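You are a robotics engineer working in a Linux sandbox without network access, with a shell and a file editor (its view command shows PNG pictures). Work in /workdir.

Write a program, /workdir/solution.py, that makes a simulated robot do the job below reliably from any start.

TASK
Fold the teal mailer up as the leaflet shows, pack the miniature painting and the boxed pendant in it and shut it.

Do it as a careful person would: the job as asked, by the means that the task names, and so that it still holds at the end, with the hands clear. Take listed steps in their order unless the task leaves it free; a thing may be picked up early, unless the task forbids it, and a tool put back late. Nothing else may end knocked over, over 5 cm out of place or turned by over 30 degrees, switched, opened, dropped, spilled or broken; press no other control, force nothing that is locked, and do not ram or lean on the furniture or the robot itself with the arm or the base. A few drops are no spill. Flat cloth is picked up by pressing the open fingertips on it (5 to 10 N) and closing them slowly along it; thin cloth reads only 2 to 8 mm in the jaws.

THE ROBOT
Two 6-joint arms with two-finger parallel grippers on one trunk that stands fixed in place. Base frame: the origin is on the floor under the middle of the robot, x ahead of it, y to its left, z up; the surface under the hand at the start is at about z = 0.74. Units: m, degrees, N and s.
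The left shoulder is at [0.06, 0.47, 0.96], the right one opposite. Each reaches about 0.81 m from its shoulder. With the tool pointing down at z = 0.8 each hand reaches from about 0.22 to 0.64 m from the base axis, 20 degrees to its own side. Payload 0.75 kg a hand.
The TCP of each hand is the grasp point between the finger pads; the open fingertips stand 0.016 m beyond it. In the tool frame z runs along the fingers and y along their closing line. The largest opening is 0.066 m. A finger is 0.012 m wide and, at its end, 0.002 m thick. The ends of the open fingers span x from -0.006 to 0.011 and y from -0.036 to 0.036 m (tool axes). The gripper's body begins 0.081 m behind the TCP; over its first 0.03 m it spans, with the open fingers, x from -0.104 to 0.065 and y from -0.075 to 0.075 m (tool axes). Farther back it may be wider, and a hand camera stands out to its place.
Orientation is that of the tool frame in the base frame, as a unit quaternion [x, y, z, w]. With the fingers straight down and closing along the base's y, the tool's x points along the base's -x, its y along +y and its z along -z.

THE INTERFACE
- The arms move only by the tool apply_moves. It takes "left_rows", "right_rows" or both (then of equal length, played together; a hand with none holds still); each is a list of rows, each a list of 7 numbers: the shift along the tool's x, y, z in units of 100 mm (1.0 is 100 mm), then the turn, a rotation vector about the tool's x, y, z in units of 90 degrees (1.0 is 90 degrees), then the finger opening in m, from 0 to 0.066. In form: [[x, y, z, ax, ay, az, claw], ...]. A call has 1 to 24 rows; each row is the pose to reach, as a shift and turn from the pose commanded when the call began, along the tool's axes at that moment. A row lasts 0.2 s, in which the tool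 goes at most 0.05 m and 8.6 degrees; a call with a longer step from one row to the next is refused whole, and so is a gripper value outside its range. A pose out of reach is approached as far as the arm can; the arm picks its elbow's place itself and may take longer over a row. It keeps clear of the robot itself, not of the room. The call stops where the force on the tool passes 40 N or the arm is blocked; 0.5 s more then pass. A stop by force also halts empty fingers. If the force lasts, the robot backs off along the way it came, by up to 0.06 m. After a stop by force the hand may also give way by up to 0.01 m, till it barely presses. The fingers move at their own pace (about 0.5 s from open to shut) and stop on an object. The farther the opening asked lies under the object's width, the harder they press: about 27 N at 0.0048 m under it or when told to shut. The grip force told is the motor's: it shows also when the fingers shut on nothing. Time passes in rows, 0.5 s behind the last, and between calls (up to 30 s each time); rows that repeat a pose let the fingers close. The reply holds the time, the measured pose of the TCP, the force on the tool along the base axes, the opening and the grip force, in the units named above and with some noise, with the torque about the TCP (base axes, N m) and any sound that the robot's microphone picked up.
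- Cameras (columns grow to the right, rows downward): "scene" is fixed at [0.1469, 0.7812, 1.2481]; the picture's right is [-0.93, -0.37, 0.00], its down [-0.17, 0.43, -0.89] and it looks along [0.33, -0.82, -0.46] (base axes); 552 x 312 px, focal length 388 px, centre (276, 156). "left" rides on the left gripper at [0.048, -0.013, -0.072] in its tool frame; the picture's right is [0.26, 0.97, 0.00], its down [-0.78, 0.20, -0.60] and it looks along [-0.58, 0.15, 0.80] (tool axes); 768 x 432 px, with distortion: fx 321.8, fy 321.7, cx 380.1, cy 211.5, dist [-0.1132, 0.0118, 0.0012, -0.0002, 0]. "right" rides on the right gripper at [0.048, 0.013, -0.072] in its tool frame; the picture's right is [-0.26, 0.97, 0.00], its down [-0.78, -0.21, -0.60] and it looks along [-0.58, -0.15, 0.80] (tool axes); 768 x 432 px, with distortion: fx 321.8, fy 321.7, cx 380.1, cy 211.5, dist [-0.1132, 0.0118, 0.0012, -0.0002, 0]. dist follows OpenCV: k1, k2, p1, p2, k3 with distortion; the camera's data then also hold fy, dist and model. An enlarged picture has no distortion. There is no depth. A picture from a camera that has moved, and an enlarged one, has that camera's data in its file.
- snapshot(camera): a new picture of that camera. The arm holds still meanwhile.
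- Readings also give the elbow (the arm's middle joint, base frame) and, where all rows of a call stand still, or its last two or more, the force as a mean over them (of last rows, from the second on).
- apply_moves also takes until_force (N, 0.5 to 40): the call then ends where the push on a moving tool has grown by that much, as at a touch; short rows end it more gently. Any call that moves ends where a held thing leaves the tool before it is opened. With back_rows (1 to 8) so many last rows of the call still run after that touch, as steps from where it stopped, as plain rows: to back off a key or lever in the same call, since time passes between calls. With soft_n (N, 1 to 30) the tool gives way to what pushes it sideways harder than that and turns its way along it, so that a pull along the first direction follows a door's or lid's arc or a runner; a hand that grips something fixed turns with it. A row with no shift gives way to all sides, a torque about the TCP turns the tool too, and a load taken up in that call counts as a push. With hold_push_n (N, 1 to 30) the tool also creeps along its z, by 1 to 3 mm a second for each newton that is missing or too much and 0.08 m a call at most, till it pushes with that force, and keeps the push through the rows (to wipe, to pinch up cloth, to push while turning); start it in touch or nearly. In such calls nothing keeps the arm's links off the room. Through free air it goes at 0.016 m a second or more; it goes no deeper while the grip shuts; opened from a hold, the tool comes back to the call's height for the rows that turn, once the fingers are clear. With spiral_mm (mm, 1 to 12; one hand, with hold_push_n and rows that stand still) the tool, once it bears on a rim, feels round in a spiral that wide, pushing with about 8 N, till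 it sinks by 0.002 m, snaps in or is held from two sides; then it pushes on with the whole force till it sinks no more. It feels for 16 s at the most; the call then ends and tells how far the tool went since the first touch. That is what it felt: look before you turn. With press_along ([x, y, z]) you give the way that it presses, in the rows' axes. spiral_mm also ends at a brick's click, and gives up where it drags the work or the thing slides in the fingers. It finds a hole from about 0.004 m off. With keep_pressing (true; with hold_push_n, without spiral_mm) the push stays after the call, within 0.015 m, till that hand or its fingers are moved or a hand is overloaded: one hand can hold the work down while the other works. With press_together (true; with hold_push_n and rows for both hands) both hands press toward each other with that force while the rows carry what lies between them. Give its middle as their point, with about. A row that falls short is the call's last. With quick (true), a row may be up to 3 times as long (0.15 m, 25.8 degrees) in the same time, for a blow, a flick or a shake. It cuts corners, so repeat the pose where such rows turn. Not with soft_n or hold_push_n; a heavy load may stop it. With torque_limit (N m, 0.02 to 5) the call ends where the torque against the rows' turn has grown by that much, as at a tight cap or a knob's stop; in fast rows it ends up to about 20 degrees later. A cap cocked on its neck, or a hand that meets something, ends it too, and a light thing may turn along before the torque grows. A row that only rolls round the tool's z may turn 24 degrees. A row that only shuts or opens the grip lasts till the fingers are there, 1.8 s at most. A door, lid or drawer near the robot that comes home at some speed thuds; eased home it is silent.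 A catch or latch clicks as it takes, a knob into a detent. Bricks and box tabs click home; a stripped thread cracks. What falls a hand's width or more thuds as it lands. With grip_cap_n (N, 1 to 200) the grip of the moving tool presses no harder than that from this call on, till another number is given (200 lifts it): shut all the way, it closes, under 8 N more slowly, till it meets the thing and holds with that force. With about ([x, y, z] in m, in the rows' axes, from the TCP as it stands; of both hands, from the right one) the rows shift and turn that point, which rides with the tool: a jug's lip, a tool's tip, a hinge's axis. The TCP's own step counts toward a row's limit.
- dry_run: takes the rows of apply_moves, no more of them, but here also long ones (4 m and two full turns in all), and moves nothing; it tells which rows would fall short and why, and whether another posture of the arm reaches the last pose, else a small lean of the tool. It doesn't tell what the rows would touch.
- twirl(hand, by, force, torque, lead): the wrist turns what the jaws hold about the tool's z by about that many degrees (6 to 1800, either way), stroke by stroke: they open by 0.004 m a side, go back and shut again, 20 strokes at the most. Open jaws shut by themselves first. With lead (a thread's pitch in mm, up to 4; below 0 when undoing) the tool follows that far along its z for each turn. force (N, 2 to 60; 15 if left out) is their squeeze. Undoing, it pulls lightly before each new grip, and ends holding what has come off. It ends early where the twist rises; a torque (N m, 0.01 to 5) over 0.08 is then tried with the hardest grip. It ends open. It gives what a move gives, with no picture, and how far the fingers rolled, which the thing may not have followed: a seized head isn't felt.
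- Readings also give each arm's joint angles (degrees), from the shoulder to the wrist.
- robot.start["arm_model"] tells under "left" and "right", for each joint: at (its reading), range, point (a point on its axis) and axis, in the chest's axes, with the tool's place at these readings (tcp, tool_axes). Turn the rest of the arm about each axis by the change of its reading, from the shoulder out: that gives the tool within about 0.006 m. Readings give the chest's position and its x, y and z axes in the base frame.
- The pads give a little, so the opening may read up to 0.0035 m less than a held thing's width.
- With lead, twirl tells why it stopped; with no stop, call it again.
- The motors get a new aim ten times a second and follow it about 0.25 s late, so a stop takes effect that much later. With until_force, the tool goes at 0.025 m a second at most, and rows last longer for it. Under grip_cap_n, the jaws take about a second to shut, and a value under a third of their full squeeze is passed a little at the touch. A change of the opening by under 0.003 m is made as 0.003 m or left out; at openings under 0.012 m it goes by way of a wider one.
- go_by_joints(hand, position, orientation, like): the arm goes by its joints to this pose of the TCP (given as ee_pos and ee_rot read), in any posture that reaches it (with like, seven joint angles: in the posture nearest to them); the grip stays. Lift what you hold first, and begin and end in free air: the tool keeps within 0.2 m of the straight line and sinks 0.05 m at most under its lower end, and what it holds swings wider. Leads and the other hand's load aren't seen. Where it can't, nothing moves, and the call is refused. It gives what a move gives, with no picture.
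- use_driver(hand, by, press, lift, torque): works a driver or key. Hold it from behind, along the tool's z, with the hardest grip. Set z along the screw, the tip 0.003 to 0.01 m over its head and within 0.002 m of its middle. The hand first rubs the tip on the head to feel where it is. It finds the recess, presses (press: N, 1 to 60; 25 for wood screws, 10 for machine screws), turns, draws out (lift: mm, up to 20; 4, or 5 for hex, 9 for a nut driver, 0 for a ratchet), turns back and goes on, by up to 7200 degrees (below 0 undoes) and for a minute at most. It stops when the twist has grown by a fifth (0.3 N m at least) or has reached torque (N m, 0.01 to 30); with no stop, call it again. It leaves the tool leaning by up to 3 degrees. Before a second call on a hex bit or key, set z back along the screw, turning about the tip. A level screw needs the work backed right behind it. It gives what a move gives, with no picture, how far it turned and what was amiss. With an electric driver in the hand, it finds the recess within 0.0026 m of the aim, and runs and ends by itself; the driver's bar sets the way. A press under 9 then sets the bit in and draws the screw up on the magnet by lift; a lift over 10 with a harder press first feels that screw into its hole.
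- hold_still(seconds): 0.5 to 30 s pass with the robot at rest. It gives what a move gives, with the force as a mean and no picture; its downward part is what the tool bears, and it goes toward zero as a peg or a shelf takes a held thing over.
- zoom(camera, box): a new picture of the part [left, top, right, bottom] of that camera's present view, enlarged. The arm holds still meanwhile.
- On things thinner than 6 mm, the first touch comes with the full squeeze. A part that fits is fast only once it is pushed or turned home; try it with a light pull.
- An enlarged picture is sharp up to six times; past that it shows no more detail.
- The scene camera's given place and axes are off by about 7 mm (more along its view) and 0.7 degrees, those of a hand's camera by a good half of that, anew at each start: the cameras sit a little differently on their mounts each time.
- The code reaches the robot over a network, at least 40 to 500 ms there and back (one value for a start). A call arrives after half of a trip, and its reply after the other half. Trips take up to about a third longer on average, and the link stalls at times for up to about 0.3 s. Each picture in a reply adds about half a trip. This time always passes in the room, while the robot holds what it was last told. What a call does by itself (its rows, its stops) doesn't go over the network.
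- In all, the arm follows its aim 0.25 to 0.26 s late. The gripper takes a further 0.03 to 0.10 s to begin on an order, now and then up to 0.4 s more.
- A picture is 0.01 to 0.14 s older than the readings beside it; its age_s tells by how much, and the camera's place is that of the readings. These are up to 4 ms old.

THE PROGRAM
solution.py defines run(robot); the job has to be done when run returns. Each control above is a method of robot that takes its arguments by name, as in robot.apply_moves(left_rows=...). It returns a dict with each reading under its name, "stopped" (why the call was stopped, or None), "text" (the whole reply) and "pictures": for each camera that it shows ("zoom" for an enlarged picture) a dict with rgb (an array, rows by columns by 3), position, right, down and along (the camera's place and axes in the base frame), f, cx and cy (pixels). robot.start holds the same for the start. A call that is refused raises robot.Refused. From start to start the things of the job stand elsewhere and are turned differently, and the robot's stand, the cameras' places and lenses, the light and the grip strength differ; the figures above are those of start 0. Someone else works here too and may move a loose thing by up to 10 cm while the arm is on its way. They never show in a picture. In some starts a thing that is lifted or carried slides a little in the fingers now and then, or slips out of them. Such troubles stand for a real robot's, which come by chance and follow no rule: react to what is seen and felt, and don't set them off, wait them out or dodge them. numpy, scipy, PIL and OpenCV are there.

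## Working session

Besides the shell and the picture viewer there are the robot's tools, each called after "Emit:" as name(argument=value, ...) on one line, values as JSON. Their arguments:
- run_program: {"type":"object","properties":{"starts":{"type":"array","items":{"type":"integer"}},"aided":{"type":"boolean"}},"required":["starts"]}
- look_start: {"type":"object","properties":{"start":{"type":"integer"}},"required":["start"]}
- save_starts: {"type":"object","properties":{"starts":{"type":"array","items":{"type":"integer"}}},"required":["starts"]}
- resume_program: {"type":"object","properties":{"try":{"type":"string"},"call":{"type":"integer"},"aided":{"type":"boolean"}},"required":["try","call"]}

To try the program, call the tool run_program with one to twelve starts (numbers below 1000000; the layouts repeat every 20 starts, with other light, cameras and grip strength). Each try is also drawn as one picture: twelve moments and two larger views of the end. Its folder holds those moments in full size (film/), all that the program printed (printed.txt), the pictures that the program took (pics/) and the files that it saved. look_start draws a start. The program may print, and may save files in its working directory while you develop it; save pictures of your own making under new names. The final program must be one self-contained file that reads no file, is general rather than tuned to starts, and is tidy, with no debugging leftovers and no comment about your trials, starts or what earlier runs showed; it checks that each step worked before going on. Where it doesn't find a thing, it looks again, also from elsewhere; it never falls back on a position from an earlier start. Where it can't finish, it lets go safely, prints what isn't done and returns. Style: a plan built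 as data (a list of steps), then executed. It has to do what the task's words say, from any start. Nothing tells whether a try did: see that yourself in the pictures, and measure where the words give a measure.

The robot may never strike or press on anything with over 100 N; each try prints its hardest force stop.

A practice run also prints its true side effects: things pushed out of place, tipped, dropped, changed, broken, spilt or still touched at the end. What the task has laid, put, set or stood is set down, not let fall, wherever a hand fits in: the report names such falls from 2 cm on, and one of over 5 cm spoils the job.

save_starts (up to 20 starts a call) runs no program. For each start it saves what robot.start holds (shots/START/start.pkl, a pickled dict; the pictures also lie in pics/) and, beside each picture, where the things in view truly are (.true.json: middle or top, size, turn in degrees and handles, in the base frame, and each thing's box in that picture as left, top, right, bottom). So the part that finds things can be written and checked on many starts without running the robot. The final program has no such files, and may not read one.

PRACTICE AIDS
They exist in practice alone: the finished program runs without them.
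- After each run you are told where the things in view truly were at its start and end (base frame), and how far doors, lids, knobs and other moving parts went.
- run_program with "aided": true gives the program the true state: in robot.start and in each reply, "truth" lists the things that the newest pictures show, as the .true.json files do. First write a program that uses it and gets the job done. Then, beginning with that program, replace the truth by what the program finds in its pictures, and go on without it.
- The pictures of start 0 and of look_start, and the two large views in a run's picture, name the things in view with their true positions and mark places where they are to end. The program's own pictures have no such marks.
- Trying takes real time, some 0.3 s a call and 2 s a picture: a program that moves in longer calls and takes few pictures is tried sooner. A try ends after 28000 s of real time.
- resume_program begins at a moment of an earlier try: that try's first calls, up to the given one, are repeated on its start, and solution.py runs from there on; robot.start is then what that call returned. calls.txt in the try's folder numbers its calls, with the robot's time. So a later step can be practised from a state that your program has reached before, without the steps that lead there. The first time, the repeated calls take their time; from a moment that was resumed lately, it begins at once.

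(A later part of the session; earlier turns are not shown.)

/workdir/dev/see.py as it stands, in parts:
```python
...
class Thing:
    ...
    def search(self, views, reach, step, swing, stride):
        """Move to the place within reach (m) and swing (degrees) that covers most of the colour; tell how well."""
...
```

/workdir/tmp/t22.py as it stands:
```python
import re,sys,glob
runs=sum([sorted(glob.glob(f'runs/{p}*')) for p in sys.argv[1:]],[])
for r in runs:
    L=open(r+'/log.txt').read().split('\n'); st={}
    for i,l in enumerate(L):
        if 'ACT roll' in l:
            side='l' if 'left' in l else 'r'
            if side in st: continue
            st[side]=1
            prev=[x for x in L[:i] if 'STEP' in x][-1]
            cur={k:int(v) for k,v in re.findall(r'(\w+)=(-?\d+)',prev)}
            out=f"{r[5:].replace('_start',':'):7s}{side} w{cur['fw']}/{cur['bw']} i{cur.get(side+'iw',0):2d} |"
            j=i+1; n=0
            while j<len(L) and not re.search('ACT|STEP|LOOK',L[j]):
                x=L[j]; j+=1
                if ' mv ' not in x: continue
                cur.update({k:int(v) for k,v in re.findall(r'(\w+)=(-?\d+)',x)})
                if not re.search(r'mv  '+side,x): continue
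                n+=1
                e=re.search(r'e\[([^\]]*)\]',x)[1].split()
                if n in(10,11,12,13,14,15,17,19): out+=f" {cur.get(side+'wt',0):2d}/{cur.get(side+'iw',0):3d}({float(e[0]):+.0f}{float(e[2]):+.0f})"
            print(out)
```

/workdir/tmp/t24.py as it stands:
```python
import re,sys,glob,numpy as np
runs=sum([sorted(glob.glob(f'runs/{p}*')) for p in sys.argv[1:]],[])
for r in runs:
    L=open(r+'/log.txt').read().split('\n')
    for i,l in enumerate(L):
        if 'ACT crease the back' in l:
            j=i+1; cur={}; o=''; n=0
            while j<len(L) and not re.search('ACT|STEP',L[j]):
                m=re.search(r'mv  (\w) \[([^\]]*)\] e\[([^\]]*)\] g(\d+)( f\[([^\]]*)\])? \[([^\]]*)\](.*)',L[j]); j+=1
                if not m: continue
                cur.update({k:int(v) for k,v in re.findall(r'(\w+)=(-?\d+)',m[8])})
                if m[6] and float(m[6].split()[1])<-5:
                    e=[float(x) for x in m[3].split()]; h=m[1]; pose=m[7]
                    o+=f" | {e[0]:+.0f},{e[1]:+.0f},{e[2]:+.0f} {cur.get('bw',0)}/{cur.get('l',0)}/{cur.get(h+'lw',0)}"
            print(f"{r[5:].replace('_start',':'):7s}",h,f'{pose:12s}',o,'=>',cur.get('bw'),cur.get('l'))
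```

```bash
cd /workdir; for s in 37 7 30; do awk '/ACT roll the right/{f=1} f' runs/054_start$s/log.txt | awk '{print} /TROUBLE/{exit}' | cut -c1-150 | grep -v NOTE; done; python3 tmp/t22.py 054
```

```text
 421   909 ACT roll the right side in
 422   914   mv  r [240.  -4.  60.] e[-0.   1.9 -0.4] g0 [365 0 -99] 
 423   916   mv  r [230.  -4.  16.] e[-0.8  1.2 -0.1] g0 [365 0 -99] 
 424   917   mv  r [224.  -4.   6.] e[ 0.5 -0.5  0. ] g0 [365 0 -99] 
 425   919   mv  r [207.  -4.   6.] e[ 5.1 -0.1 -2.5] g0 f[-1.  0.  0.] [366 0 -99] 
 426   920   mv  r [203.  -4.  19.] e[ 2.1  0.3 -0.5] g0 f[-2.  0.  1.] [366 0 -99] riw=29 rwt=4
 427   922   mv  r [195.  -4.  38.] e[-1.9 -0.1  2. ] g0 f[-2.  0.  1.] [366 0 -99] riw=32 row=7 rwt=8
 428   923   mv  r [174.  -4.  70.] e[ 0.9 -1.5 -0.2] g0 f[-2.  0.  1.] [366 0 -99] riw=34 row=21 rwt=10
 429   925   mv  r [142.  -4.  90.] e[ 0.6 -1.7  1. ] g0 f[-2.  0.  1.] [366 0 -99] riw=40 row=38 rwt=13
 430   927   mv  r [115.  -4.  90.] e[17.2 15.7 -2.7] g0 f[-2.  0.  1.] [370 2 -96] riw=35 row=48 rwt=11
 431   928   mv  r [122.  38.  86.] e[0. 0. 0.] g0 [382 10 -89] row=46 rwt=13
 431   928 TROUBLE roll the right side in: stopped in row 3 (right hand): the force on the tool passed its limit at 40 N (the readings are from after 
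 401   769 ACT roll the right side in
 402   773   mv  r [240.  -4.  60.] e[0.  0.6 1.3] g0 [366 3 -92] 
 403   774   mv  r [230.  -4.  16.] e[0.1 0.9 1. ] g0 [366 3 -92] 
 404   775   mv  r [224.  -4.   6.] e[ 0.3 -0.4  0.3] g0 [366 3 -92] 
 405   776   mv  r [207.  -4.   6.] e[ 3.7  0.6 -2.1] g0 f[-1.  0.  0.] [366 3 -92] 
 406   777   mv  r [203.  -4.  19.] e[ 1.3  1.3 -0.3] g0 f[-2.  0.  1.] [366 3 -91] riw=26 rwt=5
 407   778   mv  r [195.  -4.  38.] e[-0.9  0.8  0.3] g0 f[-2.  0.  1.] [366 3 -92] riw=29 row=7 rwt=8
 408   780   mv  r [174.  -4.  70.] e[-1.  -1.5 -0.4] g0 f[-2.  0.  1.] [366 3 -92] riw=34 row=21 rwt=11
 409   781   mv  r [142.  -4.  90.] e[-1.6 -1.  -1.1] g0 f[-2.  0.  1.] [366 3 -92] riw=38 row=40
 410   782   mv  r [115.  -4.  90.] e[16.9 13.3 -3. ] g0 f[-2.  0.  1.] [369 4 -90] riw=34 row=48
 411   784   mv  r [94. -4. 81.] e[30.5 35.8  4.6] g0 f[-2.  0.  1.] [378 10 -84] rwt=12
 412   785   mv  r [120.  42.  86.] e[0. 0. 0.] g13 [382 14 -81] rwt=10
 412   785 TROUBLE roll the right side in: stopped in row 2 (right hand): the force on the tool passed its limit at 41 N (the readings are from after 
 483   897 ACT roll the right side in
 484   901   mv  r [240.  -4.  60.] e[-1.6 -1.1  0.9] g0 [368 -8 -83] 
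 485   902   mv  r [230.  -4.  16.] e[-0.1  1.5  0.6] g0 [368 -8 -83] 
 486   902   mv  r [224.  -4.   6.] e[-0.5  1.  -0.9] g0 [368 -8 -83] 
 487   904   mv  r [207.  -4.   6.] e[ 3.1 -0.1 -1. ] g0 f[-1. -0.  0.] [368 -8 -83] 
 488   905   mv  r [203.  -4.  19.] e[0.6 0.4 1.6] g0 f[-2. -0.  1.] [368 -8 -83] riw=26 row=2 rwt=5
 489   906   mv  r [195.  -4.  38.] e[-1.1 -0.7  1.3] g0 f[-2. -0.  1.] [368 -8 -83] riw=29 row=8 rwt=7
 490   907   mv  r [174.  -4.  70.] e[-2.7 -1.4  0.9] g0 f[-2. -0.  1.] [368 -8 -83] riw=33 row=23 rwt=10
 491   909   mv  r [142.  -4.  90.] e[-0.3 -1.2 -0.3] g0 f[-2. -0.  1.] [368 -8 -83] riw=40 row=38 rwt=13
 492   910   mv  r [115.  -4.  90.] e[19.  10.  -2.9] g0 f[-2. -0.  1.] [369 -8 -83] riw=37 row=46 rwt=12
 493   911   mv  r [94. -4. 81.] e[35.9 27.   0.9] g0 f[-2. -0.  1.] [373 -4 -79] riw=33 row=49
 494   912   mv  r [84. -4. 76.] e[41.2 34.3  8.8] g10 f[-4.  0. -3.] [376 -1 -77] riw=27 row=53
 495   913   mv  r [125.  35.  85.] e[0. 0. 0.] g18 [377 1 -76] riw=25 rwt=6
 495   913 TROUBLE roll the right side in: stopped in row 2 (right hand): the arm was blocked (hand on something outside); the commanded pose is now t
054:20 l w86/82 i18 |  5/ 26(+0+0) 10/ 32(-1+1) 16/ 41(-2+1) 42/ 43(-1-1) 80/ 38(+4-8) 85/ 40(+6-6) 89/ 51(+6-2) 89/ 62(+4+0)
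054:20 r w88/88 i19 |  6/ 26(-0+2)  8/ 29(-2+1) 14/ 39(-3+0) 37/ 43(-3-2) 70/ 40(+3-6) 92/ 37(+6-8) 98/ 41(+6-3) 98/ 60(+4+2)
054:21 l w86/82 i15 |  8/ 22(-1-0) 13/ 27(-3+0) 18/ 34(-4+1) 52/ 34(-2-2) 77/ 31(+1-5) 77/ 36(+1-2) 92/ 53(+5-3) 92/ 59(+4-0)
054:21 r w89/88 i19 |  6/ 26(-2+1) 11/ 35(-3+1) 17/ 43(-5+2) 41/ 47(-2-2) 69/ 47(+3-6) 90/ 41(+6-8) 98/ 44(+7-4) 98/ 59(+5+0)
054:22 l w86/82 i14 |  8/ 21(-1+1) 13/ 26(-2+0) 20/ 33(-4+1) 46/ 33(-1-2) 79/ 30(+4-6) 79/ 32(+2-3) 92/ 48(+6-4) 92/ 59(+4-0)
054:22 r w88/88 i15 |  5/ 23(-1+2) 12/ 32(-3+2) 20/ 38(-5+2) 49/ 38(-2-2) 85/ 35(+5-8) 85/ 40(+4-6) 98/ 44(+6-3) 98/ 56(+5+2)
054:26 l w85/82 i16 |  6/ 25(-0+1) 10/ 32(-2+2) 18/ 42(-4+1) 43/ 45(-2-2) 64/ 63(+4-8) 64/ 69(+5-6) 69/ 72(+6-1) 78/ 74(+2+2)
054:26 r w89/88 i17 |  6/ 26(-0+1) 10/ 31(-3+0) 16/ 41(-4+1) 43/ 41(-2-2) 83/ 36(+5-8) 98/ 36(+5-8) 98/ 44(+6-2) 98/ 61(+5+1)
054:29 l w85/83 i16 |  5/ 23(+0-1) 11/ 30(-2-1) 19/ 37(-4+0) 41/ 37(-3-1) 80/ 34(+2-6) 82/ 39(+3-4) 90/ 52(+6-2) 90/ 59(+4+0)
054:29 r w88/88 i17 |  5/ 26(-2+1) 11/ 34(-3+1) 16/ 42(-4+2) 42/ 42(-3-2) 86/ 37(+4-8) 86/ 41(+4-7) 98/ 44(+6-4) 98/ 54(+5-1)
054:30 l w86/82 i18 |  6/ 25(-2+1) 11/ 34(-3+1) 18/ 41(-5+1) 53/ 39(-1-4) 68/ 60(+4-6) 78/ 55(+6-8) 84/ 60(+6-4) 84/ 67(+4-0)
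054:30 r w88/88 i17 | 12/ 33(+36+1) 12/ 27(+41+9)  6/ 25(+0+0)  6/ 25(+0-0)  6/ 22(+5-1)  6/ 29(-12-8)
054:31 l w84/83 i18 |  6/ 26(-1+2) 13/ 36(-4+1) 18/ 41(-5+2) 48/ 43(-2-2) 76/ 40(+4-6) 79/ 42(+3-4) 91/ 48(+5-2) 91/ 60(+4+1)
054:31 r w88/88 i17 |  5/ 24(-1+0) 11/ 31(-2+1) 15/ 40(-4+2) 50/ 38(-1-3) 84/ 35(+4-8) 84/ 38(+3-5) 98/ 41(+5-2) 98/ 54(+6+1)
054:34 l w86/83 i17 |  5/ 23(-0+0) 10/ 30(-2+1) 19/ 37(-4+1) 50/ 37(-2-2) 81/ 34(+4-6) 90/ 36(+4-6) 90/ 50(+5-2) 90/ 60(+4+0)
054:34 r w88/88 i18 |  6/ 24(-1+1) 12/ 33(-3+1) 15/ 40(-3+2) 52/ 40(-1-4) 71/ 40(+3-5) 93/ 36(+5-8) 98/ 41(+6-2) 98/ 52(+3+0)
054:37 l w86/81 i19 |  6/ 26(-1+1) 12/ 36(-3+1) 20/ 42(-4+1) 57/ 40(-1-4) 71/ 40(+2-5) 71/ 43(+2-2) 88/ 57(+6-4) 88/ 73(+6+0)
054:37 r w89/88 i18 | 13/ 35(+0+0) 13/ 35(+0-0)  8/ 34(-1-4)  8/ 19(-0+0)
054:7  l w85/81 i17 |  6/ 25(-2+3) 11/ 33(-4+2) 17/ 40(-6+3) 44/ 42(-3-2) 70/ 42(+2-5) 83/ 42(+4-4) 83/ 56(+5-1) 83/ 71(+4+4)
054:7  r w88/88 i17 | 12/ 34(+30+5) 10/ 34(+0+0) 10/ 34(+1-0)  6/ 27(+6-0)  5/ 29(-9-7)  5/ 18(+1-0)
```

```bash
cd /workdir; for r in runs/052_start* runs/054_start*; do echo -n "${r#runs/}: "; grep -E "STEP (8|9|10|12|20|25) " $r/log.txt | python3 -c "
import sys,re
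for l in sys.stdin:
    d=dict(re.findall(r'(\w+)=(-?\d+)',l)); print(re.search(r'STEP (\d+)',l)[1]+':'+d.get('bw','0')+'/'+d.get('l','0')+'/'+d.get('llw','0')+','+d.get('rlw','0'),end='  ')
print()"; done; python3 tmp/t24.py 054
```

```text
052_start12: 8:6/-2/0,0  9:28/0/0,0  10:83/0/0,0  12:83/0/0,0  20:83/0/0,0  25:88/0/0,0  
052_start15: 8:6/-2/0,0  9:28/0/0,0  10:82/0/0,0  12:82/0/0,0  20:83/0/0,0  25:89/0/0,0  
052_start16: 8:6/-2/0,0  9:27/0/0,0  10:83/0/0,0  12:83/0/0,0  20:83/0/0,0  25:88/0/0,0  
052_start18: 8:2/0/0,0  9:28/0/0,0  10:82/0/0,0  12:82/0/0,0  20:83/0/0,0  25:88/0/0,0  
052_start19: 8:6/-2/0,0  9:27/0/0,0  10:83/5/0,0  12:83/5/0,0  20:83/5/0,0  25:88/2/0,0  
052_start22: 8:0/0/0,0  
052_start23: 8:4/0/0,0  9:28/0/0,0  10:82/5/0,0  12:82/5/0,0  20:83/4/0,0  25:88/4/0,0  
052_start25: 8:3/-2/0,0  9:27/0/0,0  10:83/0/0,0  12:83/0/0,0  20:83/0/0,0  25:88/0/0,0  
052_start28: 8:6/-2/0,0  9:27/0/0,0  10:83/0/0,0  12:83/0/0,0  20:83/0/0,0  25:88/0/0,0  
052_start30: 8:6/-2/0,0  9:27/0/0,0  10:82/4/0,0  12:83/5/0,0  20:83/4/0,0  25:88/2/0,0  
052_start37: 8:6/-2/0,0  9:28/0/0,0  10:83/5/0,0  12:83/5/0,0  20:84/4/0,0  
052_start7: 8:6/-2/0,0  9:27/0/0,0  10:83/0/0,0  12:83/0/0,0  20:83/0/0,0  25:88/0/0,0  
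054_start20: 8:2/6/0,0  9:25/10/0,0  10:81/10/0,0  12:81/10/0,0  20:82/10/0,0  25:88/8/0,0  
054_start21: 8:0/4/0,0  9:25/8/0,0  10:82/9/0,0  12:82/9/0,0  20:82/8/0,0  25:88/6/0,0  
054_start22: 8:0/2/0,0  9:27/5/0,0  10:82/6/0,0  12:82/6/0,0  20:82/6/0,0  25:88/3/0,0  
054_start24: 
054_start26: 8:4/5/0,0  9:26/8/0,0  10:82/8/0,0  12:82/8/0,0  20:82/8/0,0  25:88/7/0,0  
054_start29: 8:6/0/0,0  9:26/3/0,0  10:82/4/0,0  12:82/4/0,0  20:83/4/0,0  25:88/3/0,0  
054_start30: 8:0/7/0,0  9:22/12/0,0  10:80/12/0,0  12:81/13/0,0  20:82/12/0,0  25:88/9/0,0  
054_start31: 8:6/0/0,0  9:27/4/0,0  10:83/6/0,0  12:83/6/0,0  20:83/5/0,0  25:88/3/0,0  
054_start33: 
054_start34: 8:3/0/0,0  9:28/0/0,0  10:83/0/0,0  12:83/0/0,0  20:83/0/0,0  25:88/0/0,0  
054_start37: 8:0/8/0,0  9:23/13/0,0  10:81/14/0,0  12:81/14/0,0  20:81/14/0,0  25:88/12/0,0  
054_start7: 8:0/7/0,0  9:22/14/0,0  10:81/15/0,0  12:81/15/0,0  20:81/14/0,0  25:88/11/0,0  
054:20  r 356 -3 -91    | +0,-0,+1 0/0/0 | +2,-2,-2 4/4/4 | +2,-2,-1 9/9/7 | +2,-3,-1 12/13/10 | +2,-3,-1 16/16/12 | +1,-5,-2 16/23/12 => 2 6
054:21  r 358 4 -87     | -1,-0,+2 0/0/0 | -0,-1,+3 5/5/4 | -0,-2,+2 9/10/7 | -0,-3,+3 13/14/9 | -1,-4,+2 15/20/11 | -37,-33,-2 15/4/11 => 15 4
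054:22  l 342 42 -68    | -0,-1,+1 0/0/0 | -0,-1,+2 5/5/4 | +0,-2,+2 9/10/7 | -0,-2,+1 13/14/10 | -20,-38,-1 13/14/10 | -16,-32,-1 13/14/10 => 13 14
054:22  l 342 43 -68    | +0,-1,+1 0/0/0 | +0,-1,+3 4/6/4 | +0,-2,+2 9/11/7 | -6,-12,+2 9/2/7 | -18,-33,+0 9/2/7 | -15,-31,+1 9/2/7 => 9 2
054:22  l 342 43 -68    | -0,-1,+1 0/0/0 | -0,-2,+0 4/6/3 | -0,-2,-1 9/11/6 | -0,-3,-0 12/15/6 | -22,-37,-0 12/2/6 | -18,-30,-1 12/2/6 => 12 2
054:26  l 357 4 -91     | -1,+0,+1 0/0/0 | +0,-1,-1 4/4/3 | +0,-2,-0 9/9/6 | +0,-2,-1 12/12/9 | +0,-3,+1 17/15/11 | +0,-4,-0 19/20/11 => 4 5
054:29  r 352 9 -89     | -1,-1,+4 0/0/0 => None None
054:29  r 350 8 -90     | +0,-1,+2 0/0/0 | +1,-1,+0 4/4/4 | +1,-2,+0 9/9/7 | +1,-2,+1 12/13/10 | +1,-2,-1 16/15/12 | +1,-4,+2 22/15/12 => 6 15
054:30  l 336 30 -68    | +2,-1,+2 0/0/0 | +2,-1,+1 5/4/4 | +2,-2,+1 9/10/7 | +2,-2,+1 12/14/11 | +1,-4,+1 14/20/14 | -0,-6,+0 14/29/14 => 14 7
054:31  l 360 10 -87    | -3,-1,+1 0/0/0 | -3,-0,+0 4/4/3 | -3,-1,+1 9/9/6 | -3,-2,+3 13/13/8 | -3,-2,+2 18/13/8 | -3,-2,+2 22/13/8 => 6 13
054:34  r 353 1 -89     | -2,+1,+1 0/0/0 | +0,-0,+2 5/5/3 | +0,-1,+0 9/9/6 | +0,-1,+0 13/12/9 | -44,-40,-2 13/12/9 | -35,-36,-3 13/12/9 => 13 12
054:34  r 353 1 -89     | -0,+0,+1 0/0/0 | -0,+0,+2 5/4/3 | -0,-0,+2 10/9/6 | -0,-1,+2 14/12/9 | -1,-2,+3 18/15/11 | -40,-38,-3 3/15/11 => 3 15
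054:37  l 357 13 -90    | -1,-1,+2 0/0/0 | -1,-1,+0 4/4/3 | -1,-2,+1 9/10/6 | -1,-2,+1 12/13/9 | -1,-3,+1 15/19/11 | -1,-6,+1 15/29/11 => 15 8
054:7   l 371 7 -91     | -2,-1,+3 0/0/0 | -1,-2,+1 4/4/3 | -0,-2,+0 8/10/7 | -0,-2,-0 12/13/9 | -0,-3,-1 15/18/12 | -2,-5,-0 15/26/12 => 15 7
```

```bash
cd /workdir && wc -l dev/*.py
```

```text
    54 dev/aid.py
   293 dev/bench.py
    16 dev/c1.py
   255 dev/core.py
   230 dev/core_046.py
   119 dev/dbg.py
    21 dev/e1.py
    18 dev/e10.py
    20 dev/e11.py
     7 dev/e12.py
    25 dev/e13.py
    21 dev/e14.py
    28 dev/e15.py
    25 dev/e16.py
    22 dev/e17.py
    19 dev/e18.py
    17 dev/e19.py
    24 dev/e2.py
    12 dev/e20.py
    21 dev/e21.py
    31 dev/e22.py
    36 dev/e23.py
    35 dev/e24.py
    23 dev/e3.py
    19 dev/e4.py
    21 dev/e5.py
    19 dev/e6.py
    20 dev/e7.py
    26 dev/e8.py
    28 dev/e9.py
    50 dev/geo.py
    45 dev/h6.py
   769 dev/job.py
    31 dev/lib0.py
    81 dev/lib1.py
   109 dev/lib2.py
     7 dev/loc.py
    28 dev/off.py
    77 dev/s1.py
    87 dev/s1b.py
   108 dev/s2.py
   178 dev/s3.py
   275 dev/s4.py
   275 dev/s4_ok046.py
   307 dev/see.py
   166 dev/sim.py
    67 dev/vis.py
    16 dev/vt.py
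  4181 total
```

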